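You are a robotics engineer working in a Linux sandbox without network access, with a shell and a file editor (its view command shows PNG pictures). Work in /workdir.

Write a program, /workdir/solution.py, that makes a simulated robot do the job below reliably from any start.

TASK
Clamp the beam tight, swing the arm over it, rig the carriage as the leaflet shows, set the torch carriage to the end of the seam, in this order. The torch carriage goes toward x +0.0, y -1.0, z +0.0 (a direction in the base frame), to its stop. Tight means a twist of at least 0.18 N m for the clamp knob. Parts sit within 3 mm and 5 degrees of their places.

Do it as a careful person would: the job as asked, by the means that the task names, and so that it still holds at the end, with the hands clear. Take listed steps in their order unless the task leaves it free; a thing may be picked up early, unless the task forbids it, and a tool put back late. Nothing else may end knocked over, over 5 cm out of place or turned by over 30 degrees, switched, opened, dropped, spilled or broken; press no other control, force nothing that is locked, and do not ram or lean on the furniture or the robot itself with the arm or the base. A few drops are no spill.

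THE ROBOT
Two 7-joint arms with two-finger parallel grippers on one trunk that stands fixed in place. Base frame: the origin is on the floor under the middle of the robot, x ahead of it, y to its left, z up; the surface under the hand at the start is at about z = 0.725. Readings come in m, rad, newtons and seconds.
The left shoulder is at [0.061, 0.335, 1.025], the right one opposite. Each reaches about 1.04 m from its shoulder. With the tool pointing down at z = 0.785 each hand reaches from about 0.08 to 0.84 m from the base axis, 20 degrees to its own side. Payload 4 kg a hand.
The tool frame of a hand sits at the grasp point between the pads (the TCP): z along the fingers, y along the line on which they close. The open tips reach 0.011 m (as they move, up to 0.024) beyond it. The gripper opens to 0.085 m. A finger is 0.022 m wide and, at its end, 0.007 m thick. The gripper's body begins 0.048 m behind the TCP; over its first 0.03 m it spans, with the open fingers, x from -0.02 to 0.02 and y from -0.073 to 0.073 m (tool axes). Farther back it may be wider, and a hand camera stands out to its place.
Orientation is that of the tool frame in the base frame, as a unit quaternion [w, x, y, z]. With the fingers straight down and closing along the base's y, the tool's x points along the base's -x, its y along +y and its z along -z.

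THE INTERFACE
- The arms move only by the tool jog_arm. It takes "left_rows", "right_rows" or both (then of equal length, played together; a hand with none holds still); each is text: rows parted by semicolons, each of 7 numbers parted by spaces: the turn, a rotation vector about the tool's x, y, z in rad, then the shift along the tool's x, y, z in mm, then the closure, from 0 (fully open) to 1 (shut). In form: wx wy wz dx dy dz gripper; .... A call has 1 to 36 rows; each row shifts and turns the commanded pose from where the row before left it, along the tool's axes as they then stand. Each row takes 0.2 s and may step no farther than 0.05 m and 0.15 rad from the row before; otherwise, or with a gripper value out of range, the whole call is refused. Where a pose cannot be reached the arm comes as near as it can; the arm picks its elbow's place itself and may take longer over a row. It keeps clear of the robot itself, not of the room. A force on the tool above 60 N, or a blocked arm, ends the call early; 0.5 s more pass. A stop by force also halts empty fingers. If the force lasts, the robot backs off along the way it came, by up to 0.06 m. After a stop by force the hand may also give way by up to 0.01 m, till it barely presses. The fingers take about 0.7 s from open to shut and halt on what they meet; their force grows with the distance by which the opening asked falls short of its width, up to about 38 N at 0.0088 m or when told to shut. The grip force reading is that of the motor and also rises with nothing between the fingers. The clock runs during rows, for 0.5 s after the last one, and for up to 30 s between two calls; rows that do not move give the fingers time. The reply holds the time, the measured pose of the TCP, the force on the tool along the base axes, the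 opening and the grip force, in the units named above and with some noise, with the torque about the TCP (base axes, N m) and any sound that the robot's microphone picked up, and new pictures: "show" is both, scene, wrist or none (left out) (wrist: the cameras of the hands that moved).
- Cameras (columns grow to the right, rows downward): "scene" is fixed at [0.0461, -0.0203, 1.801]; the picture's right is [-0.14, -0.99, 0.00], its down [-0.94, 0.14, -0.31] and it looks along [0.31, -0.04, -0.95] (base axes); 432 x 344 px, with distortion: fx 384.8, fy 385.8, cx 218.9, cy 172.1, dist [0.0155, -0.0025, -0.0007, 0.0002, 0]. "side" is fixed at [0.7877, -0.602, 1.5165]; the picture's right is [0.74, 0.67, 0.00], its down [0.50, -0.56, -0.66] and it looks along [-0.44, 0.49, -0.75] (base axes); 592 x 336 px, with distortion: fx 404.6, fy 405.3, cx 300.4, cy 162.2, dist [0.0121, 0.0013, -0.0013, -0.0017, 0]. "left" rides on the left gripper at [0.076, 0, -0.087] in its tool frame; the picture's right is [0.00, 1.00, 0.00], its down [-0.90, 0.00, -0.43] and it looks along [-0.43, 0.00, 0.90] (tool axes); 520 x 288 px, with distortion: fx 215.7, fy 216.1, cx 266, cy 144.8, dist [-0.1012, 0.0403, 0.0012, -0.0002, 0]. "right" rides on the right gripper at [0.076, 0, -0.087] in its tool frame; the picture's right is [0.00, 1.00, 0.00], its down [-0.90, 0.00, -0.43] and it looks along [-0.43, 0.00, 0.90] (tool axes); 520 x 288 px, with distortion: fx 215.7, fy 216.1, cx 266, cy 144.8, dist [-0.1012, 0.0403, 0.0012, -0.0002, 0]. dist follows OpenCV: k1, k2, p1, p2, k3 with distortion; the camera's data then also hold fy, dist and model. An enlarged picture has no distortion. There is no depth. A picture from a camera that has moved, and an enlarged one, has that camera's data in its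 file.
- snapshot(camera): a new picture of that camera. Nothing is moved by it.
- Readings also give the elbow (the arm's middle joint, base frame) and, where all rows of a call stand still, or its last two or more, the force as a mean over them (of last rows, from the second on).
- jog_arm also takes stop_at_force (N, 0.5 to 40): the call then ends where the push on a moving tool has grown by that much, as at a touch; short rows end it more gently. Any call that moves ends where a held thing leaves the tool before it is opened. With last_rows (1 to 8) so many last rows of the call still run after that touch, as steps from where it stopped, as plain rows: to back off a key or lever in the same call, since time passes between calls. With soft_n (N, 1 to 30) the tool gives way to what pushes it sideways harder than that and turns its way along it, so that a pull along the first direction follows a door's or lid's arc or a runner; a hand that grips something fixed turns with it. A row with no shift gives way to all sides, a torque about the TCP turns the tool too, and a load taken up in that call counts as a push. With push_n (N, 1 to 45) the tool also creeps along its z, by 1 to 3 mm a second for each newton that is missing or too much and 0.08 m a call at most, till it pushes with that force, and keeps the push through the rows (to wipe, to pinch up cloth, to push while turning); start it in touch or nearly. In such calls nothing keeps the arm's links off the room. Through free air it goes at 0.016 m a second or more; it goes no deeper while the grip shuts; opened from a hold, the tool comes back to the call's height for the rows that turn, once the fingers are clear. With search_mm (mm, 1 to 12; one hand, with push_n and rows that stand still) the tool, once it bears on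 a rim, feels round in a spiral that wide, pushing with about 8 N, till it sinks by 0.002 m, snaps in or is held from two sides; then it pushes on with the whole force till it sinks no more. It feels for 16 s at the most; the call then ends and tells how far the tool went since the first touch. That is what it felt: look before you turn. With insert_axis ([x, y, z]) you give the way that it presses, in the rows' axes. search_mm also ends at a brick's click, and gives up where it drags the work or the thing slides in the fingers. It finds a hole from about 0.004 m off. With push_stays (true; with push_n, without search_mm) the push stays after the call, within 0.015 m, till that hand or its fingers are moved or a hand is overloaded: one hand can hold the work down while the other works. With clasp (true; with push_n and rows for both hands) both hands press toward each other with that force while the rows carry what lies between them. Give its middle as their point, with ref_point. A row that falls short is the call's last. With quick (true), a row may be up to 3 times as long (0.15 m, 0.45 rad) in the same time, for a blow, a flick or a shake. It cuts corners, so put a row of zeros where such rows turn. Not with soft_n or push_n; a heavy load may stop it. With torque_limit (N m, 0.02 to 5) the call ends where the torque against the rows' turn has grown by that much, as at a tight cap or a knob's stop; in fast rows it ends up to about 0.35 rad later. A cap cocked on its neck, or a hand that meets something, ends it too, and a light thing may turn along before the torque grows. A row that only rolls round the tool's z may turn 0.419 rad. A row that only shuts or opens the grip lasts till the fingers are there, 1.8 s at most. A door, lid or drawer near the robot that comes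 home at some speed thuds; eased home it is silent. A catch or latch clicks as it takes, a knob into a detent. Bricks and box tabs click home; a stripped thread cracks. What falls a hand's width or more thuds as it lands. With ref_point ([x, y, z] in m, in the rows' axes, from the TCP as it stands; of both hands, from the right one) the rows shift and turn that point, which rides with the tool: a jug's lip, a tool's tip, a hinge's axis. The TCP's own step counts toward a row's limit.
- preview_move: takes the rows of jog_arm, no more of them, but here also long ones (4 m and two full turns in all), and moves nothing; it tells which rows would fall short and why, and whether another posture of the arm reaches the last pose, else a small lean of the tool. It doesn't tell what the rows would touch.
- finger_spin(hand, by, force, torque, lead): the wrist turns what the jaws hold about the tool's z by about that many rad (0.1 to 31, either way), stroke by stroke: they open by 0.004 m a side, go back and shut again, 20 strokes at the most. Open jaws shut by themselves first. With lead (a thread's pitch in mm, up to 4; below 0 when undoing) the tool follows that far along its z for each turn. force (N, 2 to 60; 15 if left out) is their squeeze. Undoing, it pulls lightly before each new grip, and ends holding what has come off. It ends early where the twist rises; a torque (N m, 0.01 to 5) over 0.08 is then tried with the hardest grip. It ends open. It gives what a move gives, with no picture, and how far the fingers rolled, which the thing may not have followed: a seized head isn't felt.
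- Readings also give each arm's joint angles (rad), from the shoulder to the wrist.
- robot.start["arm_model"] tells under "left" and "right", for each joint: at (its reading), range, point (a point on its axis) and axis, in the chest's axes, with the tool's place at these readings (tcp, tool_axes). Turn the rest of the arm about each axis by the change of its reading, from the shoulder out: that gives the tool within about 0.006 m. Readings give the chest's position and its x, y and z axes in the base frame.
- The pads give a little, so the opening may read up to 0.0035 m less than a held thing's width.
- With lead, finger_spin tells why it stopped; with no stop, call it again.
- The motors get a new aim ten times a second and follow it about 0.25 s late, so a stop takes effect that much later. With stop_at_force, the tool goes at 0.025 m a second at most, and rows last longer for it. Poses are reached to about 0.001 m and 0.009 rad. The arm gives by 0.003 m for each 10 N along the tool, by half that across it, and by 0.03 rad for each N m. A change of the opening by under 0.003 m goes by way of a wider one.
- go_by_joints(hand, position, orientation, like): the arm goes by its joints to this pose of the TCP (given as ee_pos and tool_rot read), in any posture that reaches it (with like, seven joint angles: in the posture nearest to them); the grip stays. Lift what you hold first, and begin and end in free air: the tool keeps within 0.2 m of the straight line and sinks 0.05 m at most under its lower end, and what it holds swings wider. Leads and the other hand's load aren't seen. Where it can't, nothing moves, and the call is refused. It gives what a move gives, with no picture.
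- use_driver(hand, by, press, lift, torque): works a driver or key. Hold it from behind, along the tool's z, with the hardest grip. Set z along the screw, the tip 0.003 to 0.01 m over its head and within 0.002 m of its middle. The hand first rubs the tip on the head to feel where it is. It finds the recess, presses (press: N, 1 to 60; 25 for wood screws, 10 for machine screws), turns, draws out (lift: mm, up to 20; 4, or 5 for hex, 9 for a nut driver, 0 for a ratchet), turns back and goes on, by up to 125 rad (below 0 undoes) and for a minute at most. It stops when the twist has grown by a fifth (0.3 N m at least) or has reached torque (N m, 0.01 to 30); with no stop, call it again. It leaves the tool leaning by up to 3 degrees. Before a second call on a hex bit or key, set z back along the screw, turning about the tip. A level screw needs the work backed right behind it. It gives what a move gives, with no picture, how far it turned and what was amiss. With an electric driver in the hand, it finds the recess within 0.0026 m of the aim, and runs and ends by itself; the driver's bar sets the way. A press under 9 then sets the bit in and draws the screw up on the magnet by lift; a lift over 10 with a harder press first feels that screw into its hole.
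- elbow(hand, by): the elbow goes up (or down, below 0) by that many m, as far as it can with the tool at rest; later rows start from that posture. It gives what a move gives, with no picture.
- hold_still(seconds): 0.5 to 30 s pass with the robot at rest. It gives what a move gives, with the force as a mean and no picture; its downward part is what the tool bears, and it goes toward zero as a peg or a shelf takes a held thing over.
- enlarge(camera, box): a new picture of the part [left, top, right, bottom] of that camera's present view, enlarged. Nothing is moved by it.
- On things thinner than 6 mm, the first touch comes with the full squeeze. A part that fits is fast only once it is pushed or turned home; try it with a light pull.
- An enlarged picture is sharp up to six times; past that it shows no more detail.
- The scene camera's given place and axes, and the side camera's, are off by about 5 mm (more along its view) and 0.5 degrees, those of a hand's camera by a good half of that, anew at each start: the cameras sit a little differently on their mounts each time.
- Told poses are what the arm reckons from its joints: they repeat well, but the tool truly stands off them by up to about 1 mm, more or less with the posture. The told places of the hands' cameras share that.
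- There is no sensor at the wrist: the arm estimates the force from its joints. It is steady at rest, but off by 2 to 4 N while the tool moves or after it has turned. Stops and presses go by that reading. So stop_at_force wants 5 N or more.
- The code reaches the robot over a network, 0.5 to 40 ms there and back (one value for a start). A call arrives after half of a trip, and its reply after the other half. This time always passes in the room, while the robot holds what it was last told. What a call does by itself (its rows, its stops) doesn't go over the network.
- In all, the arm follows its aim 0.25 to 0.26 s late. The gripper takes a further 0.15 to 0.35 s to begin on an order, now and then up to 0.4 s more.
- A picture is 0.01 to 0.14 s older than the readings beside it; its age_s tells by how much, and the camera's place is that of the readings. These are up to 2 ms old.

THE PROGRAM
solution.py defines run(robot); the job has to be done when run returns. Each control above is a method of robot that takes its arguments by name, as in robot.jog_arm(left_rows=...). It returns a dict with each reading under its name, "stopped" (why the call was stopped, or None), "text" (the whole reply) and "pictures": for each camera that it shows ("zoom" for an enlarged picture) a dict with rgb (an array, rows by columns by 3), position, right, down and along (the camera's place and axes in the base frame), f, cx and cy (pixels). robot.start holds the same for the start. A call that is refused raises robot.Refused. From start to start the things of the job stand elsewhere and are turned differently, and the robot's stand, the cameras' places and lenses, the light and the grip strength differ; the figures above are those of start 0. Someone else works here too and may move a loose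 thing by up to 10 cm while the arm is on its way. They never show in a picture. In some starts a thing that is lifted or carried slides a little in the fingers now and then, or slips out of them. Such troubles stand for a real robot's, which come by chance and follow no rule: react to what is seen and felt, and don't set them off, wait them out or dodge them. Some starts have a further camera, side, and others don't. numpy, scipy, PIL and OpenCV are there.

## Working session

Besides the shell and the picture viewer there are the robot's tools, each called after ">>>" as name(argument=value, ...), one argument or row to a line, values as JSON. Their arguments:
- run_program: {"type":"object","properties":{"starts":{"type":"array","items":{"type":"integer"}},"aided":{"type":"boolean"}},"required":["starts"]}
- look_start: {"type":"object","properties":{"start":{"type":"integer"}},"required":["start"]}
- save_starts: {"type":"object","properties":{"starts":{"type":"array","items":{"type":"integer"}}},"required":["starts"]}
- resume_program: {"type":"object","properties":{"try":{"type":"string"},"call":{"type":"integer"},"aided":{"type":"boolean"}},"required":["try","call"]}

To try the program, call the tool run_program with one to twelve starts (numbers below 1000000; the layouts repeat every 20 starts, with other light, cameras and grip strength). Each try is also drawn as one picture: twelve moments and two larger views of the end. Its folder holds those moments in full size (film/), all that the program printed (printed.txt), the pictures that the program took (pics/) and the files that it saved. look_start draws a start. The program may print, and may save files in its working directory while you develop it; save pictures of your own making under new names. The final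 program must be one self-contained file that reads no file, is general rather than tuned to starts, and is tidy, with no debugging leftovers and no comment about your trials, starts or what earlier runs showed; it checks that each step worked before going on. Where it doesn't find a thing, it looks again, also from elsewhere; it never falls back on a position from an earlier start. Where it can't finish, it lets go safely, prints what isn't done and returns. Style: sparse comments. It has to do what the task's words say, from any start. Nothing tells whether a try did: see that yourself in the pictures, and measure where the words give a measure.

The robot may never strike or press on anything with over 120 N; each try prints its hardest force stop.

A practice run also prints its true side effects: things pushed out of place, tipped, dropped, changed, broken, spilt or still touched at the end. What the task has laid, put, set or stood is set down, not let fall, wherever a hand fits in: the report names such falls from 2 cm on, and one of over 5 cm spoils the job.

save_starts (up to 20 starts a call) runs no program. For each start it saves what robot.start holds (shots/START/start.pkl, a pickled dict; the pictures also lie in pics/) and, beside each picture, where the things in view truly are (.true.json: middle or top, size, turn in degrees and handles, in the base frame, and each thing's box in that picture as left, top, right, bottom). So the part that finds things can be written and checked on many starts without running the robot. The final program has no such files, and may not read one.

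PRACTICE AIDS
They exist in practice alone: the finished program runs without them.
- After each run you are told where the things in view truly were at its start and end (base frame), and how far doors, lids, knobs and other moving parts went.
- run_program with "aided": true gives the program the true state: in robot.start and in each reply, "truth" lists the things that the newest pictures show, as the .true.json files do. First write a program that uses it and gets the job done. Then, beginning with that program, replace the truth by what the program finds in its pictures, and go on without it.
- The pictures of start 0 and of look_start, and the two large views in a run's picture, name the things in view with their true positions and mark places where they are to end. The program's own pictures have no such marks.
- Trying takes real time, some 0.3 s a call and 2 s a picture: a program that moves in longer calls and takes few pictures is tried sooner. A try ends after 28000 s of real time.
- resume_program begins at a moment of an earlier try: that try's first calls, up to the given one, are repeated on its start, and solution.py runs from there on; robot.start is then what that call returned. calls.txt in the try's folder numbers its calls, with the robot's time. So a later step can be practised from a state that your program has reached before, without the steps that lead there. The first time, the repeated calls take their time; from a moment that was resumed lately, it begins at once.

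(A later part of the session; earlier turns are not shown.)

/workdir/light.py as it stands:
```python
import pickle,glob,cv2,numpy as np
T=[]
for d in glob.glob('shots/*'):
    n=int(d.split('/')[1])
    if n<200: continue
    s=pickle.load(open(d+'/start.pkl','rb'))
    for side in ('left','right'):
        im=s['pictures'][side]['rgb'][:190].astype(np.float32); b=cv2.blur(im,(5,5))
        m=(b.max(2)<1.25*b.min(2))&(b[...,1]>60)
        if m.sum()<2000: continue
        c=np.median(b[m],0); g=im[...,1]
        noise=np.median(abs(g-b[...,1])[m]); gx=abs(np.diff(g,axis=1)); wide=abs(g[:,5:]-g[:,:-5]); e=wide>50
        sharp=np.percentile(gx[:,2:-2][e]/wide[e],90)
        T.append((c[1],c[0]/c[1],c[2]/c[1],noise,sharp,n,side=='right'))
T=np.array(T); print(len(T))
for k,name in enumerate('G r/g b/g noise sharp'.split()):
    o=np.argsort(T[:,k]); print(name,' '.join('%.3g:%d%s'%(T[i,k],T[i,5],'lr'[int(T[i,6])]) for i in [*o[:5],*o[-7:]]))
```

>>> run_program(
  starts=[245,1051,1034,1046,1083,1043,1084,1026,1064,1004,1022,1079],
)

```text
start 245: the program ran to its end; ended at 1137 s after 551 calls; force stops 0; side effects: none; picture: runs/034_start245/film.png
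truly, at the start (base frame, m): short tacked beam middle [0.396, -0.11, 0.737], turned -92.0 degrees; clamp strap middle [0.507, 0.28, 0.731], turned 155.0 degrees; clamp strap middle [0.777, -0.509, 0.731], turned -126.0 degrees; brake disc middle [0.531, 0.148, 0.73], turned 150.0 degrees; mini wire spool middle [0.786, 0.133, 0.738], turned 37.0 degrees; clamp knob middle [0.711, 0.205, 0.733], turned 100.0 degrees; clamp knob middle [0.673, -0.11, 0.733], turned -75.0 degrees; machine torch middle [0.508, -0.472, 0.798], turned -116.0 degrees; push handle middle [0.479, -0.53, 0.835], turned -116.0 degrees; spool cap middle [0.707, 0.076, 0.733], turned 73.0 degrees; torch carriage middle [0.611, -0.025, 0.767], slid to 0.0 (shut 0.0, open 0.22); torch block middle [0.494, -0.498, 0.771], turned -116.0 degrees; swing arm middle [0.611, -0.085, 0.861], turned to 0.0 degrees (shut 0.0, open 90.0)
truly, at the end (base frame, m): short tacked beam middle [0.502, -0.15, 0.759], turned -90.0 degrees; clamp strap middle [0.47, 0.01, 0.778], turned 90.0 degrees; clamp strap middle [0.47, -0.31, 0.778], turned -91.0 degrees; brake disc middle [0.611, -0.2, 0.782], turned -136.0 degrees; mini wire spool middle [0.612, -0.2, 0.8], turned -21.0 degrees; clamp knob middle [0.47, 0.01, 0.792], turned 64.0 degrees; clamp knob middle [0.47, -0.31, 0.792], turned -109.0 degrees; machine torch middle [0.501, -0.26, 0.85], turned -120.0 degrees; push handle middle [0.611, -0.304, 0.795], turned 0.0 degrees; spool cap middle [0.611, -0.2, 0.821], turned 23.0 degrees; torch carriage middle [0.611, -0.245, 0.767], slid to 0.22 (shut 0.0, open 0.22); torch block middle [0.494, -0.498, 0.771], turned -116.0 degrees; swing arm middle [0.566, -0.26, 0.861], turned to 90.0 degrees (shut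 0.0, open 90.0)
truly, parts that move: torch carriage slides from 0 (shut) to 220 (open) mm: 0 at the start, 0 to 220 on the way, 220 at the end; swing arm turns from 0 (shut) to 90 (open) degrees: 0 at the start, 0 to 90 on the way, 90 at the end
t=1137 real=905 cpu=81 search torch

start 1051: the program ran to its end; ended at 1104 s after 541 calls; force stops 0; side effects: none; picture: runs/034_start1051/film.png
truly, at the start (base frame, m): short tacked beam middle [0.294, 0.134, 0.737], turned -91.0 degrees; clamp strap middle [0.345, 0.507, 0.731], turned -155.0 degrees; clamp strap middle [0.384, -0.272, 0.731], turned 168.0 degrees; brake disc middle [0.436, 0.325, 0.73], turned 25.0 degrees; mini wire spool middle [0.597, 0.457, 0.738], turned -95.0 degrees; clamp knob middle [0.556, 0.37, 0.733], turned 112.0 degrees; clamp knob middle [0.585, 0.051, 0.733], turned -76.0 degrees; machine torch middle [0.534, -0.279, 0.798], turned -91.0 degrees; push handle middle [0.533, -0.344, 0.835], turned -91.0 degrees; spool cap middle [0.408, 0.456, 0.733], turned 171.0 degrees; torch carriage middle [0.511, 0.175, 0.767], slid to 0.0 (shut 0.0, open 0.22); swing arm middle [0.511, 0.115, 0.861], turned to 0.0 degrees (shut 0.0, open 90.0); torch block middle [0.533, -0.309, 0.771], turned -91.0 degrees; seam rig leaflet middle [0.752, -0.037, 0.858], turned -98.0 degrees
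truly, at the end (base frame, m): short tacked beam middle [0.401, 0.05, 0.759], turned -90.0 degrees; clamp strap middle [0.37, 0.209, 0.778], turned 90.0 degrees; clamp strap middle [0.37, -0.11, 0.778], turned 90.0 degrees; brake disc middle [0.511, 0.0, 0.782], turned 89.0 degrees; mini wire spool middle [0.511, 0.0, 0.8], turned -27.0 degrees; clamp knob middle [0.37, 0.21, 0.792], turned 80.0 degrees; clamp knob middle [0.37, -0.11, 0.792], turned -108.0 degrees; machine torch middle [0.401, -0.06, 0.85], turned -89.0 degrees; push handle middle [0.511, -0.104, 0.795], turned 0.0 degrees; spool cap middle [0.511, 0.0, 0.821], turned -150.0 degrees; torch carriage middle [0.511, -0.045, 0.767], slid to 0.22 (shut 0.0, open 0.22); torch block middle [0.533, -0.309, 0.771], turned -91.0 degrees
truly, parts that move: torch carriage slides from 0 (shut) to 220 (open) mm: 0 at the start, 0 to 220 on the way, 220 at the end; swing arm turns from 0 (shut) to 90 (open) degrees: 0 at the start, 0 to 90 on the way, 90 at the end
t=1104 real=863 cpu=77

start 1034: the program ran to its end; ended at 1153 s after 588 calls; force stops 0; side effects: none; picture: runs/034_start1034/film.png
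truly, at the start (base frame, m): short tacked beam middle [0.344, -0.005, 0.737], turned -84.0 degrees; clamp strap middle [0.53, 0.439, 0.731], turned -105.0 degrees; clamp strap middle [0.654, -0.181, 0.731], turned 43.0 degrees; brake disc middle [0.694, 0.267, 0.73], turned 168.0 degrees; mini wire spool middle [0.668, 0.099, 0.738], turned 94.0 degrees; clamp knob middle [0.373, 0.453, 0.733], turned 10.0 degrees; clamp knob middle [0.439, -0.272, 0.733], turned -119.0 degrees; machine torch middle [0.532, -0.323, 0.798], turned -95.0 degrees; push handle middle [0.526, -0.388, 0.835], turned -95.0 degrees; spool cap middle [0.437, 0.29, 0.733], turned 133.0 degrees; torch carriage middle [0.561, 0.125, 0.767], slid to 0.0 (shut 0.0, open 0.22); swing arm middle [0.561, 0.065, 0.861], turned to 0.0 degrees (shut 0.0, open 90.0); torch block middle [0.529, -0.353, 0.771], turned -95.0 degrees
truly, at the end (base frame, m): short tacked beam middle [0.451, 0.0, 0.759], turned -90.0 degrees; clamp strap middle [0.42, 0.16, 0.778], turned -90.0 degrees; clamp strap middle [0.42, -0.16, 0.778], turned 90.0 degrees; brake disc middle [0.561, -0.05, 0.782], turned -130.0 degrees; mini wire spool middle [0.561, -0.05, 0.8], turned 167.0 degrees; clamp knob middle [0.42, 0.16, 0.792], turned -13.0 degrees; clamp knob middle [0.42, -0.16, 0.792], turned -154.0 degrees; machine torch middle [0.451, -0.11, 0.85], turned -90.0 degrees; push handle middle [0.561, -0.154, 0.795], turned 0.0 degrees; spool cap middle [0.561, -0.05, 0.821], turned 75.0 degrees; torch carriage middle [0.561, -0.095, 0.767], slid to 0.22 (shut 0.0, open 0.22); torch block middle [0.529, -0.353, 0.771], turned -95.0 degrees
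truly, parts that move: torch carriage slides from 0 (shut) to 220 (open) mm: 0 at the start, 0 to 220 on the way, 220 at the end; swing arm turns from 0 (shut) to 90 (open) degrees: 0 at the start, 0 to 90 on the way, 90 at the end
t=1154 real=932 cpu=88 by_joints | 398 TROUBLE the held thing left the tool

start 1046: the program ran to its end; ended at 1105 s after 546 calls; force stops 0; side effects: none; picture: runs/034_start1046/film.png
truly, at the start (base frame, m): short tacked beam middle [0.341, -0.016, 0.737], turned -89.0 degrees; clamp strap middle [0.425, 0.291, 0.731], turned 82.0 degrees; clamp strap middle [0.358, -0.291, 0.731], turned 26.0 degrees; brake disc middle [0.466, 0.426, 0.73], turned -80.0 degrees; mini wire spool middle [0.662, 0.349, 0.738], turned 42.0 degrees; clamp knob middle [0.405, 0.355, 0.733], turned -42.0 degrees; clamp knob middle [0.414, -0.366, 0.733], turned 152.0 degrees; machine torch middle [0.495, -0.279, 0.798], turned -82.0 degrees; push handle middle [0.504, -0.344, 0.835], turned -82.0 degrees; spool cap middle [0.59, 0.294, 0.733], turned 19.0 degrees; torch carriage middle [0.561, 0.125, 0.767], slid to 0.0 (shut 0.0, open 0.22); swing arm middle [0.561, 0.065, 0.861], turned to 0.0 degrees (shut 0.0, open 90.0); torch block middle [0.499, -0.309, 0.771], turned -82.0 degrees; seam rig leaflet middle [0.732, -0.042, 0.858], turned -90.0 degrees
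truly, at the end (base frame, m): short tacked beam middle [0.451, 0.0, 0.759], turned -90.0 degrees; clamp strap middle [0.42, 0.161, 0.778], turned 90.0 degrees; clamp strap middle [0.42, -0.159, 0.778], turned 90.0 degrees; brake disc middle [0.561, -0.049, 0.782], turned -41.0 degrees; mini wire spool middle [0.561, -0.049, 0.8], turned 107.0 degrees; clamp knob middle [0.42, 0.16, 0.792], turned -73.0 degrees; clamp knob middle [0.42, -0.16, 0.792], turned 125.0 degrees; machine torch middle [0.451, -0.11, 0.85], turned -75.0 degrees; push handle middle [0.561, -0.153, 0.796], turned -1.0 degrees; spool cap middle [0.561, -0.05, 0.821], turned -44.0 degrees; torch carriage middle [0.561, -0.095, 0.767], slid to 0.22 (shut 0.0, open 0.22); torch block middle [0.499, -0.309, 0.771], turned -82.0 degrees
truly, parts that move: torch carriage slides from 0 (shut) to 220 (open) mm: 0 at the start, 0 to 220 on the way, 220 at the end; swing arm turns from 0 (shut) to 90 (open) degrees: 0 at the start, 0 to 90 on the way, 90 at the end
t=1105 real=860 cpu=69 by_joints | search torch

start 1083: the program ran to its end; ended at 1111 s after 543 calls; force stops 0; side effects: none; picture: runs/034_start1083/film.png
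truly, at the start (base frame, m): short tacked beam middle [0.222, -0.002, 0.737], turned -91.0 degrees; clamp strap middle [0.561, 0.22, 0.731], turned -131.0 degrees; clamp strap middle [0.317, -0.335, 0.731], turned 37.0 degrees; brake disc middle [0.277, 0.362, 0.73], turned -103.0 degrees; mini wire spool middle [0.499, 0.344, 0.738], turned -59.0 degrees; clamp knob middle [0.364, 0.353, 0.733], turned 136.0 degrees; clamp knob middle [0.399, -0.307, 0.733], turned 161.0 degrees; machine torch middle [0.56, -0.282, 0.798], turned -111.0 degrees; push handle middle [0.537, -0.343, 0.835], turned -111.0 degrees; spool cap middle [0.407, 0.282, 0.733], turned 136.0 degrees; torch carriage middle [0.461, 0.125, 0.767], slid to 0.0 (shut 0.0, open 0.22); swing arm middle [0.461, 0.065, 0.861], turned to 0.0 degrees (shut 0.0, open 90.0); torch block middle [0.549, -0.31, 0.771], turned -111.0 degrees; seam rig leaflet middle [0.743, 0.106, 0.858], turned -99.0 degrees
truly, at the end (base frame, m): short tacked beam middle [0.351, 0.0, 0.759], turned -90.0 degrees; clamp strap middle [0.321, 0.159, 0.778], turned -93.0 degrees; clamp strap middle [0.319, -0.16, 0.778], turned 90.0 degrees; brake disc middle [0.461, -0.05, 0.782], turned -58.0 degrees; mini wire spool middle [0.461, -0.05, 0.8], turned 16.0 degrees; clamp knob middle [0.32, 0.16, 0.792], turned 104.0 degrees; clamp knob middle [0.32, -0.16, 0.792], turned 141.0 degrees; machine torch middle [0.351, -0.11, 0.85], turned -105.0 degrees; push handle middle [0.461, -0.154, 0.795], turned -31.0 degrees; spool cap middle [0.461, -0.05, 0.821], turned 89.0 degrees; torch carriage middle [0.461, -0.095, 0.767], slid to 0.22 (shut 0.0, open 0.22); torch block middle [0.549, -0.31, 0.771], turned -111.0 degrees
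truly, parts that move: torch carriage slides from 0 (shut) to 220 (open) mm: 0 at the start, 0 to 220 on the way, 220 at the end; swing arm turns from 0 (shut) to 90 (open) degrees: 0 at the start, 0 to 90 on the way, 90 at the end
t=1111 real=883 cpu=75

start 1043: the program ran to its end; ended at 1104 s after 547 calls; force stops 0; side effects: none; picture: runs/034_start1043/film.png
truly, at the start (base frame, m): short tacked beam middle [0.222, -0.002, 0.737], turned -91.0 degrees; clamp strap middle [0.561, 0.22, 0.731], turned -131.0 degrees; clamp strap middle [0.317, -0.335, 0.731], turned 37.0 degrees; brake disc middle [0.277, 0.362, 0.73], turned -103.0 degrees; mini wire spool middle [0.499, 0.344, 0.738], turned -59.0 degrees; clamp knob middle [0.364, 0.353, 0.733], turned 136.0 degrees; clamp knob middle [0.399, -0.307, 0.733], turned 161.0 degrees; machine torch middle [0.56, -0.282, 0.798], turned -111.0 degrees; push handle middle [0.537, -0.343, 0.835], turned -111.0 degrees; spool cap middle [0.407, 0.282, 0.733], turned 136.0 degrees; torch carriage middle [0.461, 0.125, 0.767], slid to 0.0 (shut 0.0, open 0.22); swing arm middle [0.461, 0.065, 0.861], turned to 0.0 degrees (shut 0.0, open 90.0); torch block middle [0.549, -0.31, 0.771], turned -111.0 degrees; seam rig leaflet middle [0.743, 0.106, 0.858], turned -99.0 degrees
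truly, at the end (base frame, m): short tacked beam middle [0.351, 0.0, 0.759], turned -90.0 degrees; clamp strap middle [0.32, 0.16, 0.778], turned -90.0 degrees; clamp strap middle [0.32, -0.16, 0.778], turned 88.0 degrees; brake disc middle [0.461, -0.05, 0.782], turned -47.0 degrees; mini wire spool middle [0.462, -0.05, 0.8], turned 6.0 degrees; clamp knob middle [0.32, 0.16, 0.792], turned 131.0 degrees; clamp knob middle [0.32, -0.16, 0.792], turned 131.0 degrees; machine torch middle [0.351, -0.11, 0.85], turned -107.0 degrees; push handle middle [0.461, -0.154, 0.795], turned -31.0 degrees; spool cap middle [0.461, -0.05, 0.821], turned 92.0 degrees; torch carriage middle [0.461, -0.095, 0.767], slid to 0.22 (shut 0.0, open 0.22); torch block middle [0.549, -0.31, 0.771], turned -111.0 degrees
truly, parts that move: torch carriage slides from 0 (shut) to 220 (open) mm: 0 at the start, 0 to 220 on the way, 220 at the end; swing arm turns from 0 (shut) to 90 (open) degrees: 0 at the start, 0 to 90 on the way, 90 at the end
t=1104 real=877 cpu=72 by_joints | search torch

start 1084: the program ran to its end; ended at 1120 s after 544 calls; force stops 0; side effects: none; picture: runs/034_start1084/film.png
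truly, at the start (base frame, m): short tacked beam middle [0.29, 0.253, 0.737], turned -100.0 degrees; clamp strap middle [0.427, 0.455, 0.731], turned 3.0 degrees; clamp strap middle [0.314, -0.169, 0.731], turned -148.0 degrees; brake disc middle [0.529, 0.56, 0.73], turned 106.0 degrees; mini wire spool middle [0.588, 0.213, 0.738], turned 166.0 degrees; clamp knob middle [0.364, 0.615, 0.733], turned -4.0 degrees; clamp knob middle [0.379, -0.139, 0.733], turned -10.0 degrees; machine torch middle [0.488, -0.181, 0.798], turned -92.0 degrees; push handle middle [0.486, -0.246, 0.835], turned -92.0 degrees; spool cap middle [0.543, 0.451, 0.733], turned -85.0 degrees; torch carriage middle [0.511, 0.275, 0.767], slid to 0.0 (shut 0.0, open 0.22); swing arm middle [0.511, 0.215, 0.861], turned to 0.0 degrees (shut 0.0, open 90.0); torch block middle [0.487, -0.211, 0.771], turned -92.0 degrees; seam rig leaflet middle [0.786, 0.211, 0.858], turned -81.0 degrees
truly, at the end (base frame, m): short tacked beam middle [0.401, 0.151, 0.759], turned -90.0 degrees; clamp strap middle [0.37, 0.311, 0.778], turned -90.0 degrees; clamp strap middle [0.37, -0.011, 0.778], turned -90.0 degrees; brake disc middle [0.511, 0.101, 0.782], turned 148.0 degrees; mini wire spool middle [0.511, 0.1, 0.8], turned -121.0 degrees; clamp knob middle [0.37, 0.31, 0.792], turned -38.0 degrees; clamp knob middle [0.37, -0.01, 0.792], turned -45.0 degrees; machine torch middle [0.401, 0.04, 0.85], turned -90.0 degrees; push handle middle [0.511, -0.004, 0.795], turned 46.0 degrees; spool cap middle [0.511, 0.1, 0.821], turned -44.0 degrees; torch carriage middle [0.511, 0.055, 0.767], slid to 0.22 (shut 0.0, open 0.22)
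truly, parts that move: torch carriage slides from 0 (shut) to 220 (open) mm: 0 at the start, 0 to 220 on the way, 220 at the end; swing arm turns from 0 (shut) to 90 (open) degrees: 0 at the start, 0 to 90 on the way, 89.9 at the end
t=1120 real=904 cpu=76 by_joints | by_joints | by_joints | search torch

start 1026: the program ran to its end; ended at 1105 s after 544 calls; force stops 0; side effects: none; picture: runs/034_start1026/film.png
truly, at the start (base frame, m): short tacked beam middle [0.341, -0.016, 0.737], turned -89.0 degrees; clamp strap middle [0.425, 0.291, 0.731], turned 82.0 degrees; clamp strap middle [0.358, -0.291, 0.731], turned 26.0 degrees; brake disc middle [0.466, 0.426, 0.73], turned -80.0 degrees; mini wire spool middle [0.662, 0.349, 0.738], turned 42.0 degrees; clamp knob middle [0.405, 0.355, 0.733], turned -42.0 degrees; clamp knob middle [0.414, -0.366, 0.733], turned 152.0 degrees; machine torch middle [0.495, -0.279, 0.798], turned -82.0 degrees; push handle middle [0.504, -0.344, 0.835], turned -82.0 degrees; spool cap middle [0.59, 0.294, 0.733], turned 19.0 degrees; torch carriage middle [0.561, 0.125, 0.767], slid to 0.0 (shut 0.0, open 0.22); swing arm middle [0.561, 0.065, 0.861], turned to 0.0 degrees (shut 0.0, open 90.0); torch block middle [0.499, -0.309, 0.771], turned -82.0 degrees; seam rig leaflet middle [0.732, -0.042, 0.858], turned -90.0 degrees
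truly, at the end (base frame, m): short tacked beam middle [0.451, 0.0, 0.759], turned -90.0 degrees; clamp strap middle [0.421, 0.16, 0.778], turned 90.0 degrees; clamp strap middle [0.42, -0.16, 0.778], turned 90.0 degrees; brake disc middle [0.562, -0.05, 0.782], turned -32.0 degrees; mini wire spool middle [0.562, -0.049, 0.8], turned 118.0 degrees; clamp knob middle [0.42, 0.16, 0.792], turned -71.0 degrees; clamp knob middle [0.42, -0.16, 0.792], turned 121.0 degrees; machine torch middle [0.451, -0.11, 0.85], turned -75.0 degrees; push handle middle [0.561, -0.154, 0.795], turned 0.0 degrees; spool cap middle [0.561, -0.05, 0.821], turned -40.0 degrees; torch carriage middle [0.561, -0.095, 0.767], slid to 0.22 (shut 0.0, open 0.22); torch block middle [0.499, -0.309, 0.771], turned -82.0 degrees
truly, parts that move: torch carriage slides from 0 (shut) to 220 (open) mm: 0 at the start, 0 to 220 on the way, 220 at the end; swing arm turns from 0 (shut) to 90 (open) degrees: 0 at the start, 0 to 90 on the way, 90 at the end
t=1105 real=885 cpu=78 by_joints

start 1064: the program ran to its end; ended at 1504 s after 763 calls; force stops 0; side effects: none; picture: runs/034_start1064/film.png
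truly, at the start (base frame, m): short tacked beam middle [0.29, 0.253, 0.737], turned -100.0 degrees; clamp strap middle [0.427, 0.456, 0.731], turned 3.0 degrees; clamp strap middle [0.314, -0.169, 0.731], turned -148.0 degrees; brake disc middle [0.529, 0.56, 0.73], turned 106.0 degrees; mini wire spool middle [0.588, 0.214, 0.738], turned 166.0 degrees; clamp knob middle [0.364, 0.615, 0.733], turned -4.0 degrees; clamp knob middle [0.379, -0.139, 0.733], turned -10.0 degrees; machine torch middle [0.488, -0.181, 0.798], turned -92.0 degrees; push handle middle [0.487, -0.246, 0.835], turned -92.0 degrees; spool cap middle [0.543, 0.451, 0.733], turned -85.0 degrees; torch carriage middle [0.511, 0.275, 0.767], slid to 0.0 (shut 0.0, open 0.22); swing arm middle [0.511, 0.215, 0.861], turned to 0.0 degrees (shut 0.0, open 90.0); torch block middle [0.488, -0.211, 0.771], turned -92.0 degrees; seam rig leaflet middle [0.786, 0.211, 0.858], turned -81.0 degrees
truly, at the end (base frame, m): short tacked beam middle [0.401, 0.15, 0.759], turned -90.0 degrees; clamp strap middle [0.37, 0.309, 0.778], turned -93.0 degrees; clamp strap middle [0.371, -0.011, 0.778], turned -93.0 degrees; brake disc middle [0.511, 0.1, 0.782], turned 131.0 degrees; mini wire spool middle [0.511, 0.1, 0.8], turned -127.0 degrees; clamp knob middle [0.37, 0.31, 0.792], turned -43.0 degrees; clamp knob middle [0.37, -0.01, 0.792], turned -37.0 degrees; machine torch middle [0.401, 0.04, 0.85], turned 71.0 degrees; push handle middle [0.511, -0.004, 0.795], turned 46.0 degrees; spool cap middle [0.511, 0.1, 0.821], turned -40.0 degrees; torch carriage middle [0.511, 0.055, 0.767], slid to 0.22 (shut 0.0, open 0.22)
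truly, parts that move: torch carriage slides from 0 (shut) to 220 (open) mm: 0 at the start, 0 to 220 on the way, 220 at the end; swing arm turns from 0 (shut) to 90 (open) degrees: 0 at the start, 0 to 90 on the way, 90 at the end
t=1504 real=1209 cpu=191 by_joints | by_joints | slid clamp strap 4 s0.80 | slid torch 16 s0.37 | 508 TROUBLE the torch does not go into its place | slid torch 16 s0.34 | search torch | slid torch 15 s0.36 | 520 TROUBLE the torch does not go into its place | 581 TROUBLE the held thing left the tool | 631 TROUBLE the held thing left the tool | slid torch 9 s0.66 | set_down torch

start 1004: the program ran to its end; ended at 2054 s after 1270 calls; force stops 0; side effects: none; picture: runs/034_start1004/film.png
truly, at the start (base frame, m): short tacked beam middle [0.29, 0.253, 0.737], turned -100.0 degrees; clamp strap middle [0.427, 0.455, 0.731], turned 3.0 degrees; clamp strap middle [0.314, -0.169, 0.731], turned -148.0 degrees; brake disc middle [0.529, 0.56, 0.73], turned 106.0 degrees; mini wire spool middle [0.588, 0.213, 0.738], turned 166.0 degrees; clamp knob middle [0.364, 0.615, 0.733], turned -4.0 degrees; clamp knob middle [0.379, -0.139, 0.733], turned -10.0 degrees; machine torch middle [0.488, -0.181, 0.798], turned -92.0 degrees; push handle middle [0.486, -0.246, 0.835], turned -92.0 degrees; spool cap middle [0.543, 0.451, 0.733], turned -85.0 degrees; torch carriage middle [0.511, 0.275, 0.767], slid to 0.0 (shut 0.0, open 0.22); swing arm middle [0.511, 0.215, 0.861], turned to 0.0 degrees (shut 0.0, open 90.0); torch block middle [0.487, -0.211, 0.771], turned -92.0 degrees; seam rig leaflet middle [0.786, 0.211, 0.858], turned -81.0 degrees
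truly, at the end (base frame, m): short tacked beam middle [0.29, 0.253, 0.737], turned -100.0 degrees; clamp strap middle [0.427, 0.455, 0.731], turned 3.0 degrees; clamp strap middle [0.314, -0.169, 0.731], turned -148.0 degrees; brake disc middle [0.529, 0.56, 0.73], turned 106.0 degrees; mini wire spool middle [0.588, 0.213, 0.738], turned 166.0 degrees; clamp knob middle [0.364, 0.615, 0.733], turned -4.0 degrees; clamp knob middle [0.379, -0.139, 0.733], turned -10.0 degrees; machine torch middle [0.488, -0.181, 0.798], turned -92.0 degrees; push handle middle [0.486, -0.246, 0.835], turned -92.0 degrees; spool cap middle [0.543, 0.451, 0.733], turned -85.0 degrees; torch carriage middle [0.511, 0.275, 0.767], slid to 0.0 (shut 0.0, open 0.22); swing arm middle [0.511, 0.215, 0.861], turned to 0.0 degrees (shut 0.0, open 90.0)
truly, parts that move: torch carriage slides from 0 (shut) to 220 (open) mm: 0 at the start, 0 to 0 on the way, 0 at the end; swing arm turns from 0 (shut) to 90 (open) degrees: 0 at the start, 0 to 0 on the way, 0 at the end
Stopped because the beam is not where it was. Not done: fit the beam; fit the clamp strap; fit the clamp strap; fit and tighten the clamp knob; fit and tighten the clamp knob; swing the arm over the beam; fit the brake disc; fit the wire spool; fit the spool cap; fit the push handle; fit the torch; run the carriage to the end of the seam.
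t=2054 real=1755 cpu=482 by_joints | by_joints | 121 TROUBLE the beam is not where it was | 159 TROUBLE the beam is not where it was | 197 TROUBLE the beam is not where it was | by_joints | 237 TROUBLE the beam is not where it was | by_joints | 277 TROUBLE the beam is not where it was | by_joints | 317 TROUBLE the beam is not where it was | by_joints | 357 TROUBLE the beam is not where it was | by_joints | by_joints | by_

start 1022: the program ran to its end; ended at 1136 s after 577 calls; force stops 0; side effects: none; picture: runs/034_start1022/film.png
truly, at the start (base frame, m): short tacked beam middle [0.345, 0.177, 0.737], turned -92.0 degrees; clamp strap middle [0.625, 0.453, 0.731], turned -159.0 degrees; clamp strap middle [0.683, 0.063, 0.731], turned 54.0 degrees; brake disc middle [0.488, 0.456, 0.73], turned 77.0 degrees; mini wire spool middle [0.697, 0.446, 0.738], turned 178.0 degrees; clamp knob middle [0.425, 0.48, 0.733], turned -107.0 degrees; clamp knob middle [0.398, -0.164, 0.733], turned -8.0 degrees; machine torch middle [0.679, -0.144, 0.798], turned -122.0 degrees; push handle middle [0.644, -0.199, 0.835], turned -122.0 degrees; spool cap middle [0.438, 0.397, 0.733], turned 58.0 degrees; torch carriage middle [0.561, 0.225, 0.767], slid to 0.0 (shut 0.0, open 0.22); swing arm middle [0.561, 0.165, 0.861], turned to 0.0 degrees (shut 0.0, open 90.0); torch block middle [0.663, -0.17, 0.771], turned -122.0 degrees
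truly, at the end (base frame, m): short tacked beam middle [0.451, 0.1, 0.759], turned -90.0 degrees; clamp strap middle [0.419, 0.26, 0.778], turned -90.0 degrees; clamp strap middle [0.42, -0.06, 0.778], turned 90.0 degrees; brake disc middle [0.561, 0.05, 0.782], turned 120.0 degrees; mini wire spool middle [0.561, 0.05, 0.8], turned -125.0 degrees; clamp knob middle [0.42, 0.26, 0.792], turned -129.0 degrees; clamp knob middle [0.42, -0.06, 0.792], turned -34.0 degrees; machine torch middle [0.451, -0.01, 0.85], turned -90.0 degrees; push handle middle [0.561, -0.054, 0.795], turned -45.0 degrees; spool cap middle [0.561, 0.05, 0.821], turned 109.0 degrees; torch carriage middle [0.561, 0.005, 0.767], slid to 0.22 (shut 0.0, open 0.22)
truly, parts that move: torch carriage slides from 0 (shut) to 220 (open) mm: 0 at the start, 0 to 220 on the way, 220 at the end; swing arm turns from 0 (shut) to 90 (open) degrees: 0 at the start, 0 to 90 on the way, 90 at the end
t=1136 real=899 cpu=76 by_joints | 223 TROUBLE the fingers did not close on the clamp knob | search spool cap

start 1079: the program ran to its end; ended at 1148 s after 579 calls; force stops 0; side effects: none; picture: runs/034_start1079/film.png
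truly, at the start (base frame, m): short tacked beam middle [0.389, 0.161, 0.737], turned -89.0 degrees; clamp strap middle [0.557, 0.582, 0.731], turned 19.0 degrees; clamp strap middle [0.452, -0.282, 0.731], turned -127.0 degrees; brake disc middle [0.784, 0.505, 0.73], turned 154.0 degrees; mini wire spool middle [0.73, 0.383, 0.738], turned 74.0 degrees; clamp knob middle [0.422, 0.502, 0.733], turned 61.0 degrees; clamp knob middle [0.43, -0.178, 0.733], turned -140.0 degrees; machine torch middle [0.61, -0.158, 0.798], turned -64.0 degrees; push handle middle [0.639, -0.217, 0.835], turned -64.0 degrees; spool cap middle [0.672, 0.474, 0.733], turned 83.0 degrees; torch carriage middle [0.611, 0.275, 0.767], slid to 0.0 (shut 0.0, open 0.22); torch block middle [0.623, -0.185, 0.771], turned -64.0 degrees
truly, at the end (base frame, m): short tacked beam middle [0.501, 0.15, 0.759], turned -90.0 degrees; clamp strap middle [0.47, 0.31, 0.778], turned -90.0 degrees; clamp strap middle [0.47, -0.01, 0.778], turned -90.0 degrees; brake disc middle [0.611, 0.1, 0.782], turned 45.0 degrees; mini wire spool middle [0.611, 0.101, 0.8], turned 148.0 degrees; clamp knob middle [0.47, 0.31, 0.792], turned 19.0 degrees; clamp knob middle [0.47, -0.01, 0.792], turned -173.0 degrees; machine torch middle [0.501, 0.04, 0.85], turned -61.0 degrees; push handle middle [0.611, -0.004, 0.795], turned 63.0 degrees; spool cap middle [0.611, 0.1, 0.821], turned 79.0 degrees; torch carriage middle [0.611, 0.055, 0.767], slid to 0.22 (shut 0.0, open 0.22)
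truly, parts that move: torch carriage slides from 0 (shut) to 220 (open) mm: 0 at the start, 0 to 220 on the way, 220 at the end; swing arm turns from 0 (shut) to 90 (open) degrees: 0 at the start, 0 to 90 on the way, 89.9 at the end
t=1148 real=914 cpu=76 430 TROUBLE the spool cap is not where it was
```

```bash
cd /workdir; python light.py; grep -E "^(NOTE|CAL|PLAN|##)" runs/034_start1004/log.txt | head -34 | cut -c1-170; grep -n " view " runs/034_start1004/log.txt | sed -n 22,40p; cat sv.py
```

```text
200
G 111:1083r 112:1043l 115:1063l 115:1073l 116:1075l 167:1072l 170:1041r 170:1046l 187:245r 188:1034l 190:245l 207:1051r
r/g 0.897:1084r 0.9:1026l 0.911:1046l 0.913:1091l 0.917:1020l 1.01:1033l 1.01:1042l 1.01:1079l 1.02:1066r 1.03:1028r 1.03:1004l 1.03:1064l
b/g 0.88:1063l 0.918:1018l 0.919:1042l 0.919:1076l 0.921:1069l 1.01:1095r 1.02:1099r 1.02:1086l 1.02:1008r 1.02:1004r 1.02:1087l 1.03:1041l
noise 0.52:1053r 0.52:1090r 0.52:1056l 0.56:1095l 0.56:1016r 1.84:1081l 1.84:1081r 1.88:1094l 1.88:1029r 1.92:1028l 1.96:1037r 4.82:1046l
sharp 0.352:1022l 0.355:1079l 0.36:1067l 0.361:1080l 0.361:1052l 0.686:1044r 0.691:1028l 0.702:1073l 0.706:1015r 0.711:245l 0.717:1062r 0.719:1055r
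NOTE find_tall_things/explore  q0.50 True [243.4  45.7   0.0] z[-46.4  -7.2  32.9] x8.8 
NOTE find_block/find_tall_things/explore  q0.48 True [  41.0 -361.3   93.0] z[ 0.0  0.0 57.3] x88.1 
NOTE find_block/find_tall_things/explore push handle q0.59 True [  39.9 -396.8  118.0] z[ 0.0  0.0 57.3] x-91.9 
NOTE find_block/find_tall_things/explore torch q0.44 True [  41.8 -331.5  113.0] z[ 0.0  0.0 57.3] x-91.9 
## by_joints
## by_joints
CAL left mount [-0.2  0.5  2.8] [-0.3 -1.1 -1.6] O [450.0 149.4 725.0] yaw -0.0 cam [ 76.3   0.0 -86.7] off [-0.3 -0.6  0.1] 2s
CAL right mount [-1.0 -0.1  0.5] [-1.9 -2.2  0.1] O [451.0 150.1 725.7] yaw -0.1 cam [ 76.4  -0.1 -86.5] off [0.8 0.4 0.6] 2s
NOTE find_tall_things/find_things/explore  q0.61 True [243.0  46.1   0.0] z[-46.4  -7.1  32.9] x8.7 d[-0.4  0.4  0.0]
NOTE find_block/find_tall_things/find_things  q0.49 True [  37.2 -361.1   93.0] z[ 0.0  0.0 57.3] x88.1 d[-3.8  0.3  0.0]
NOTE find_block/find_tall_things/find_things push handle q0.62 True [  36.2 -396.3  118.0] z[ 0.0  0.0 57.3] x-91.9 d[-3.7  0.5  0.0]
NOTE find_block/find_tall_things/find_things torch q0.45 True [  38.1 -331.1  113.0] z[ 0.0  0.0 57.3] x-91.9 d[-3.7  0.4  0.0]
NOTE find_things/explore beam q0.67 True [-160.4  102.6   12.5] z[ 0.0  0.0 57.3] x80.3 
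NOTE find_things/explore wire spool q0.67 True [137.7  63.2  13.0] z[ 0.0  0.0 57.3] x101.8 
NOTE find_things/explore clamp strap q0.88 True [-136.4 -319.1    6.0] z[ 0.0  0.0 57.3] x122.1 
NOTE find_things/explore clamp strap q0.82 True [-23.6 305.7   6.0] z[ 0.0  0.0 57.3] x93.8 
NOTE find_things/explore brake disc q0.85 True [ 78.9 410.5   5.0] z[ 0.0  0.0 57.3] x118.1 
NOTE find_things/explore clamp knob q0.88 True [-86.0 465.0   8.5] z[ 0.0  0.0 57.3] x131.8 
NOTE find_things/explore clamp knob q0.58 True [ -71.1 -289.4    8.5] z[ 0.0  0.0 57.3] x-170.3 
NOTE find_things/explore spool cap q0.73 True [ 93.4 301.3   8.0] z[ 0.0  0.0 57.3] x87.4 
PLAN beam right cost 3.7 seat True grasp [-0.0  0.0 14.6] pick [-160.4  102.6   27.1] y-100 l0 put [-49.0   0.0  49.1] y-90 l0 0.7s
NOTE refresh/approach/fit_part beam q0.00 False None 
NOTE refresh/approach/fit_part wire spool q0.00 False None 
NOTE refresh/approach/fit_part clamp strap q0.00 False None 
NOTE examine/approach/fit_part beam q0.23 False [-160.0  102.6   12.5] z[-0.0  0.0 57.3] x-99.8 d[0.3 0.0 0.0]
## 121 TROUBLE the beam is not where it was
NOTE refresh/look_around/hunt wire spool q0.00 False None 
NOTE hunt/fit_part beam q0.69 True [-160.2  102.9   12.5] z[ 0.0 -0.0 57.3] x-99.6 d[0.2 0.2 0.0]
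PLAN beam right cost 3.7 seat True grasp [-0.0  0.0 14.6] pick [-160.2  102.9   27.1] y-100 l0 put [-49.0   0.0  49.1] y-90 l0 0.7s
NOTE refresh/approach/fit_part beam q0.00 False None 
NOTE refresh/approach/fit_part wire spool q0.00 False None 
NOTE refresh/approach/fit_part clamp strap q0.00 False None 
NOTE examine/approach/fit_part beam q0.23 False [-160.0  102.7   12.5] z[-0.0  0.0 57.3] x-99.7 d[ 0.2 -0.2 -0.0]
## 159 TROUBLE the beam is not where it was
81:  97 view 21 calibrate/explore
84: 101 view 22 calibrate/explore
87: 105 view 23 calibrate/explore
104: 109 view 24 approach/fit_part
110: 113 view 25 close_views/approach/fit_part
113: 117 view 26 close_views/approach/fit_part
116: 121 view 27 approach/fit_part
123: 128 view 28 look_around/hunt/fit_part
126: 132 view 29 look_around/hunt/fit_part
129: 136 view 30 look_around/hunt/fit_part
132: 140 view 31 look_around/hunt/fit_part
140: 147 view 32 approach/fit_part
146: 151 view 33 close_views/approach/fit_part
149: 155 view 34 close_views/approach/fit_part
152: 159 view 35 approach/fit_part
159: 166 view 36 look_around/hunt/fit_part
162: 170 view 37 look_around/hunt/fit_part
165: 174 view 38 look_around/hunt/fit_part
168: 178 view 39 look_around/hunt/fit_part
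from dev import *
run=sys.argv[1]; sc=float(sys.argv[2]); ks=list(map(int,sys.argv[3:])); ims=[]
for k in ks:
    v=view(run,k); it=[(b.shape,b.pose) for b in v.B[4:] if b.shape is not LEAFLET]
    ims.append(overlay(v,it,sc))
mont(ims,int(1600/520/sc),'pics/m.png',1,ks)
```

```bash
cd /workdir; grep -E "^(NOTE|HOLD|PLAN|##|DONE)" runs/034_start1064/log.txt | tail -52 | cut -c1-190
```

```text
DONE fit_part brake disc
PLAN wire spool left cost 1.5 seat True grasp [0.0 0.0 8.4] pick [137.5  63.0  21.4] y-172 l0 put [ 61.0 170.0  83.4] y-105 l0 1.7s
NOTE examine/approach/fit_part wire spool q0.83 True [137.6  63.7  13.0] z[  0.0   0.0 -57.3] x8.3 d[0.1 0.7 0.0]
HOLD wire spool view 72 sup 0.76 d [-0.1 -0.5  0.3] deg [ 0.0  0.5 -0.0] foot [-0.2 -0.5  0.3]
NOTE examine/fit_part wire spool q0.85 True [ 61.4 169.7  74.7] z[ -0.0  -0.0 -57.3] x75.2 d[-0.2  0.1 -0.6]
DONE fit_part wire spool
PLAN spool cap left cost 2.5 seat True grasp [-0.0  0.0 19.2] pick [ 93.4 301.3  27.2] y-165 l0 put [ 61.0 170.0 115.2] y-120 l0 0.8s
NOTE examine/approach/fit_part spool cap q0.82 True [ 93.2 301.2   8.0] z[ 0.0  0.0 57.3] x-165.0 d[-0.2 -0.2  0.0]
HOLD spool cap view 79 sup 0.78 d [ 0.5 -0.2 -0.9] deg [-0.0 -0.2 -0.0] foot [ 0.4 -0.2 -0.9]
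NOTE examine/fit_part spool cap q0.87 True [ 61.1 170.1  96.7] z[ 0.0  0.0 57.3] x-119.8 d[0.1 0.3 0.4]
DONE fit_part spool cap
PLAN push handle left cost 5.6 seat True grasp [-0.0  0.0 13.2] pick [  35.3 -394.7  131.1] y133 l7 put [61.0 65.3 90.1] y-90 l7 2.7s
NOTE examine/approach/fit_part push handle q0.77 True [  36.6 -395.9  118.0] z[ 0.0  0.0 57.3] x133.1 d[0.2 0.1 0.0]
HOLD push handle view 86 sup 0.79 d [ 0.7 -0.2 -0.5] deg [-0.1  0.6 -0.0] foot [ 1.1 -0.1 -0.4]
NOTE examine/fit_part push handle q0.71 True [61.1 67.0 77.2] z[ 0.0  0.0 57.3] x-89.9 d[-0.2  0.1 -0.3]
DONE fit_part push handle
PLAN torch left cost 2.6 seat True grasp [ 0.0  0.0 13.0] pick [  38.3 -330.8  126.0] y133 l0 put [-49.0 110.0 178.0] y135 l0 1.0s
NOTE examine/approach/fit_part torch q0.61 True [  38.5 -330.7  113.7] z[ 0.0 -0.0 57.3] x133.1 d[0.1 0.1 0.7]
HOLD torch view 93 sup 0.37 d [ 6.6  0.6 14.3] deg [ 0.0  1.8 -0.0] foot [ 9.9  0.6 14.3]
## slid torch 16 s0.37
## 508 TROUBLE the torch does not go into its place
HOLD torch view 94 sup 0.34 d [ 5.9  0.7 15.0] deg [ 0.1  1.1 -0.0] foot [ 8.0  0.6 14.9]
## slid torch 16 s0.34
## search torch
HOLD torch view 95 sup 0.36 d [12.8  0.1  7.1] deg [ 0.3  1.4 -0.0] foot [15.4 -0.5  7.1]
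## slid torch 15 s0.36
## 520 TROUBLE the torch does not go into its place
NOTE find_block/refresh/look_around  q0.74 True [  40.3 -337.9   93.0] z[ 0.0  0.0 57.3] x81.0 d[ 2.9 22.7  0.0]
NOTE find_block/refresh/look_around torch q0.03 False [  47.3 -305.6  113.0] z[ 0.0  0.0 57.3] x-99.0 d[  11.1   29.1 -102.9]
NOTE hunt/fit_part torch q0.59 True [-118.4 -321.6   13.5] z[ 31.5 -47.9   0.0] x33.3 d[-154.6   13.0 -202.4]
PLAN torch right cost 15.9 seat True grasp [ 6.0  0.0 16.0] pick [-115.9 -325.9   29.8] y124 l38 put [-60.6  98.4 170.0] y-135 l52 1.0s
NOTE examine/approach/fit_part torch q0.63 True [-117.9 -321.5   14.0] z[ 32.3 -47.2   4.1] x136.5 d[0.6 0.1 0.5]
PLAN torch right cost 14.1 seat True grasp [ 0.0  0.0 17.5] pick [-112.6 -329.6   28.6] y125 l33 put [-61.0 103.1 175.7] y-150 l52 0.9s
NOTE examine/approach/fit_part torch q0.64 True [-118.0 -321.4   14.0] z[ 32.2 -47.2   4.2] x136.3 d[-0.2  0.1  0.0]
## 581 TROUBLE the held thing left the tool
NOTE hunt/fit_part torch q0.45 True [ -56.4 -293.9   13.4] z[ 54.4 -18.0   0.0] x71.7 d[  29.5  -63.8 -100.0]
PLAN torch right cost 2.0 seat False grasp [ 0.0  0.0 19.0] pick [ -56.5 -294.1   32.4] y162 l1 put [ 140.0 -420.0   32.5] y105 l0 24.1s
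NOTE examine/approach/fit_part torch q0.56 True [ -56.4 -293.7   13.4] z[ 53.4 -20.7   0.0] x-111.1 d[-0.0  0.1  0.0]
## 631 TROUBLE the held thing left the tool
NOTE hunt/fit_part torch q0.62 True [ -28.4 -339.8   13.5] z[ 48.2 -31.0   0.0] x57.3 d[ -37.0   -2.8 -109.5]
PLAN torch left cost 6.5 seat False grasp [ 6.0  0.0 20.5] pick [ -38.5 -339.5   32.3] y146 l17 put [-44.3 352.5  33.0] y-120 l8 23.6s
NOTE examine/approach/fit_part torch q0.63 True [ -27.6 -339.5   13.4] z[ 48.9 -29.9   0.0] x-121.5 d[ 0.8  0.3 -0.1]
HOLD torch view 126 sup 0.66 d [-7.0 -0.2  6.0] deg [ 0.0  0.8 -0.1] foot [-7.2 -0.0  7.5]
## slid torch 9 s0.66
## set_down torch
NOTE examine/fit_part torch q0.59 True [-36.4 366.0  13.4] z[28.5 49.7  0.0] x150.2 d[3.1 5.9 3.9]
PLAN torch left cost 12.2 seat True grasp [ 0.0  0.0 19.0] pick [-29.8 377.7  26.8] y-120 l45 put [-55.7  98.4 178.4] y-120 l45 0.7s
NOTE examine/approach/fit_part torch q0.62 True [-36.9 365.7  14.2] z[28.5 49.6  3.6] x-121.7 d[-0.5 -0.3  0.9]
HOLD torch view 135 sup 0.87 d [ 1.5 -0.3 -2.2] deg [-0.1 -0.1 -0.1] foot [ 1.3 -0.1 -2.4]
NOTE examine/fit_part torch q0.54 True [-48.1 110.7 164.6] z[-0.0 -0.0 57.3] x-120.1 d[ 0.9  1.3 -3.4]
DONE fit_part torch
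DONE run_carriage ()
```

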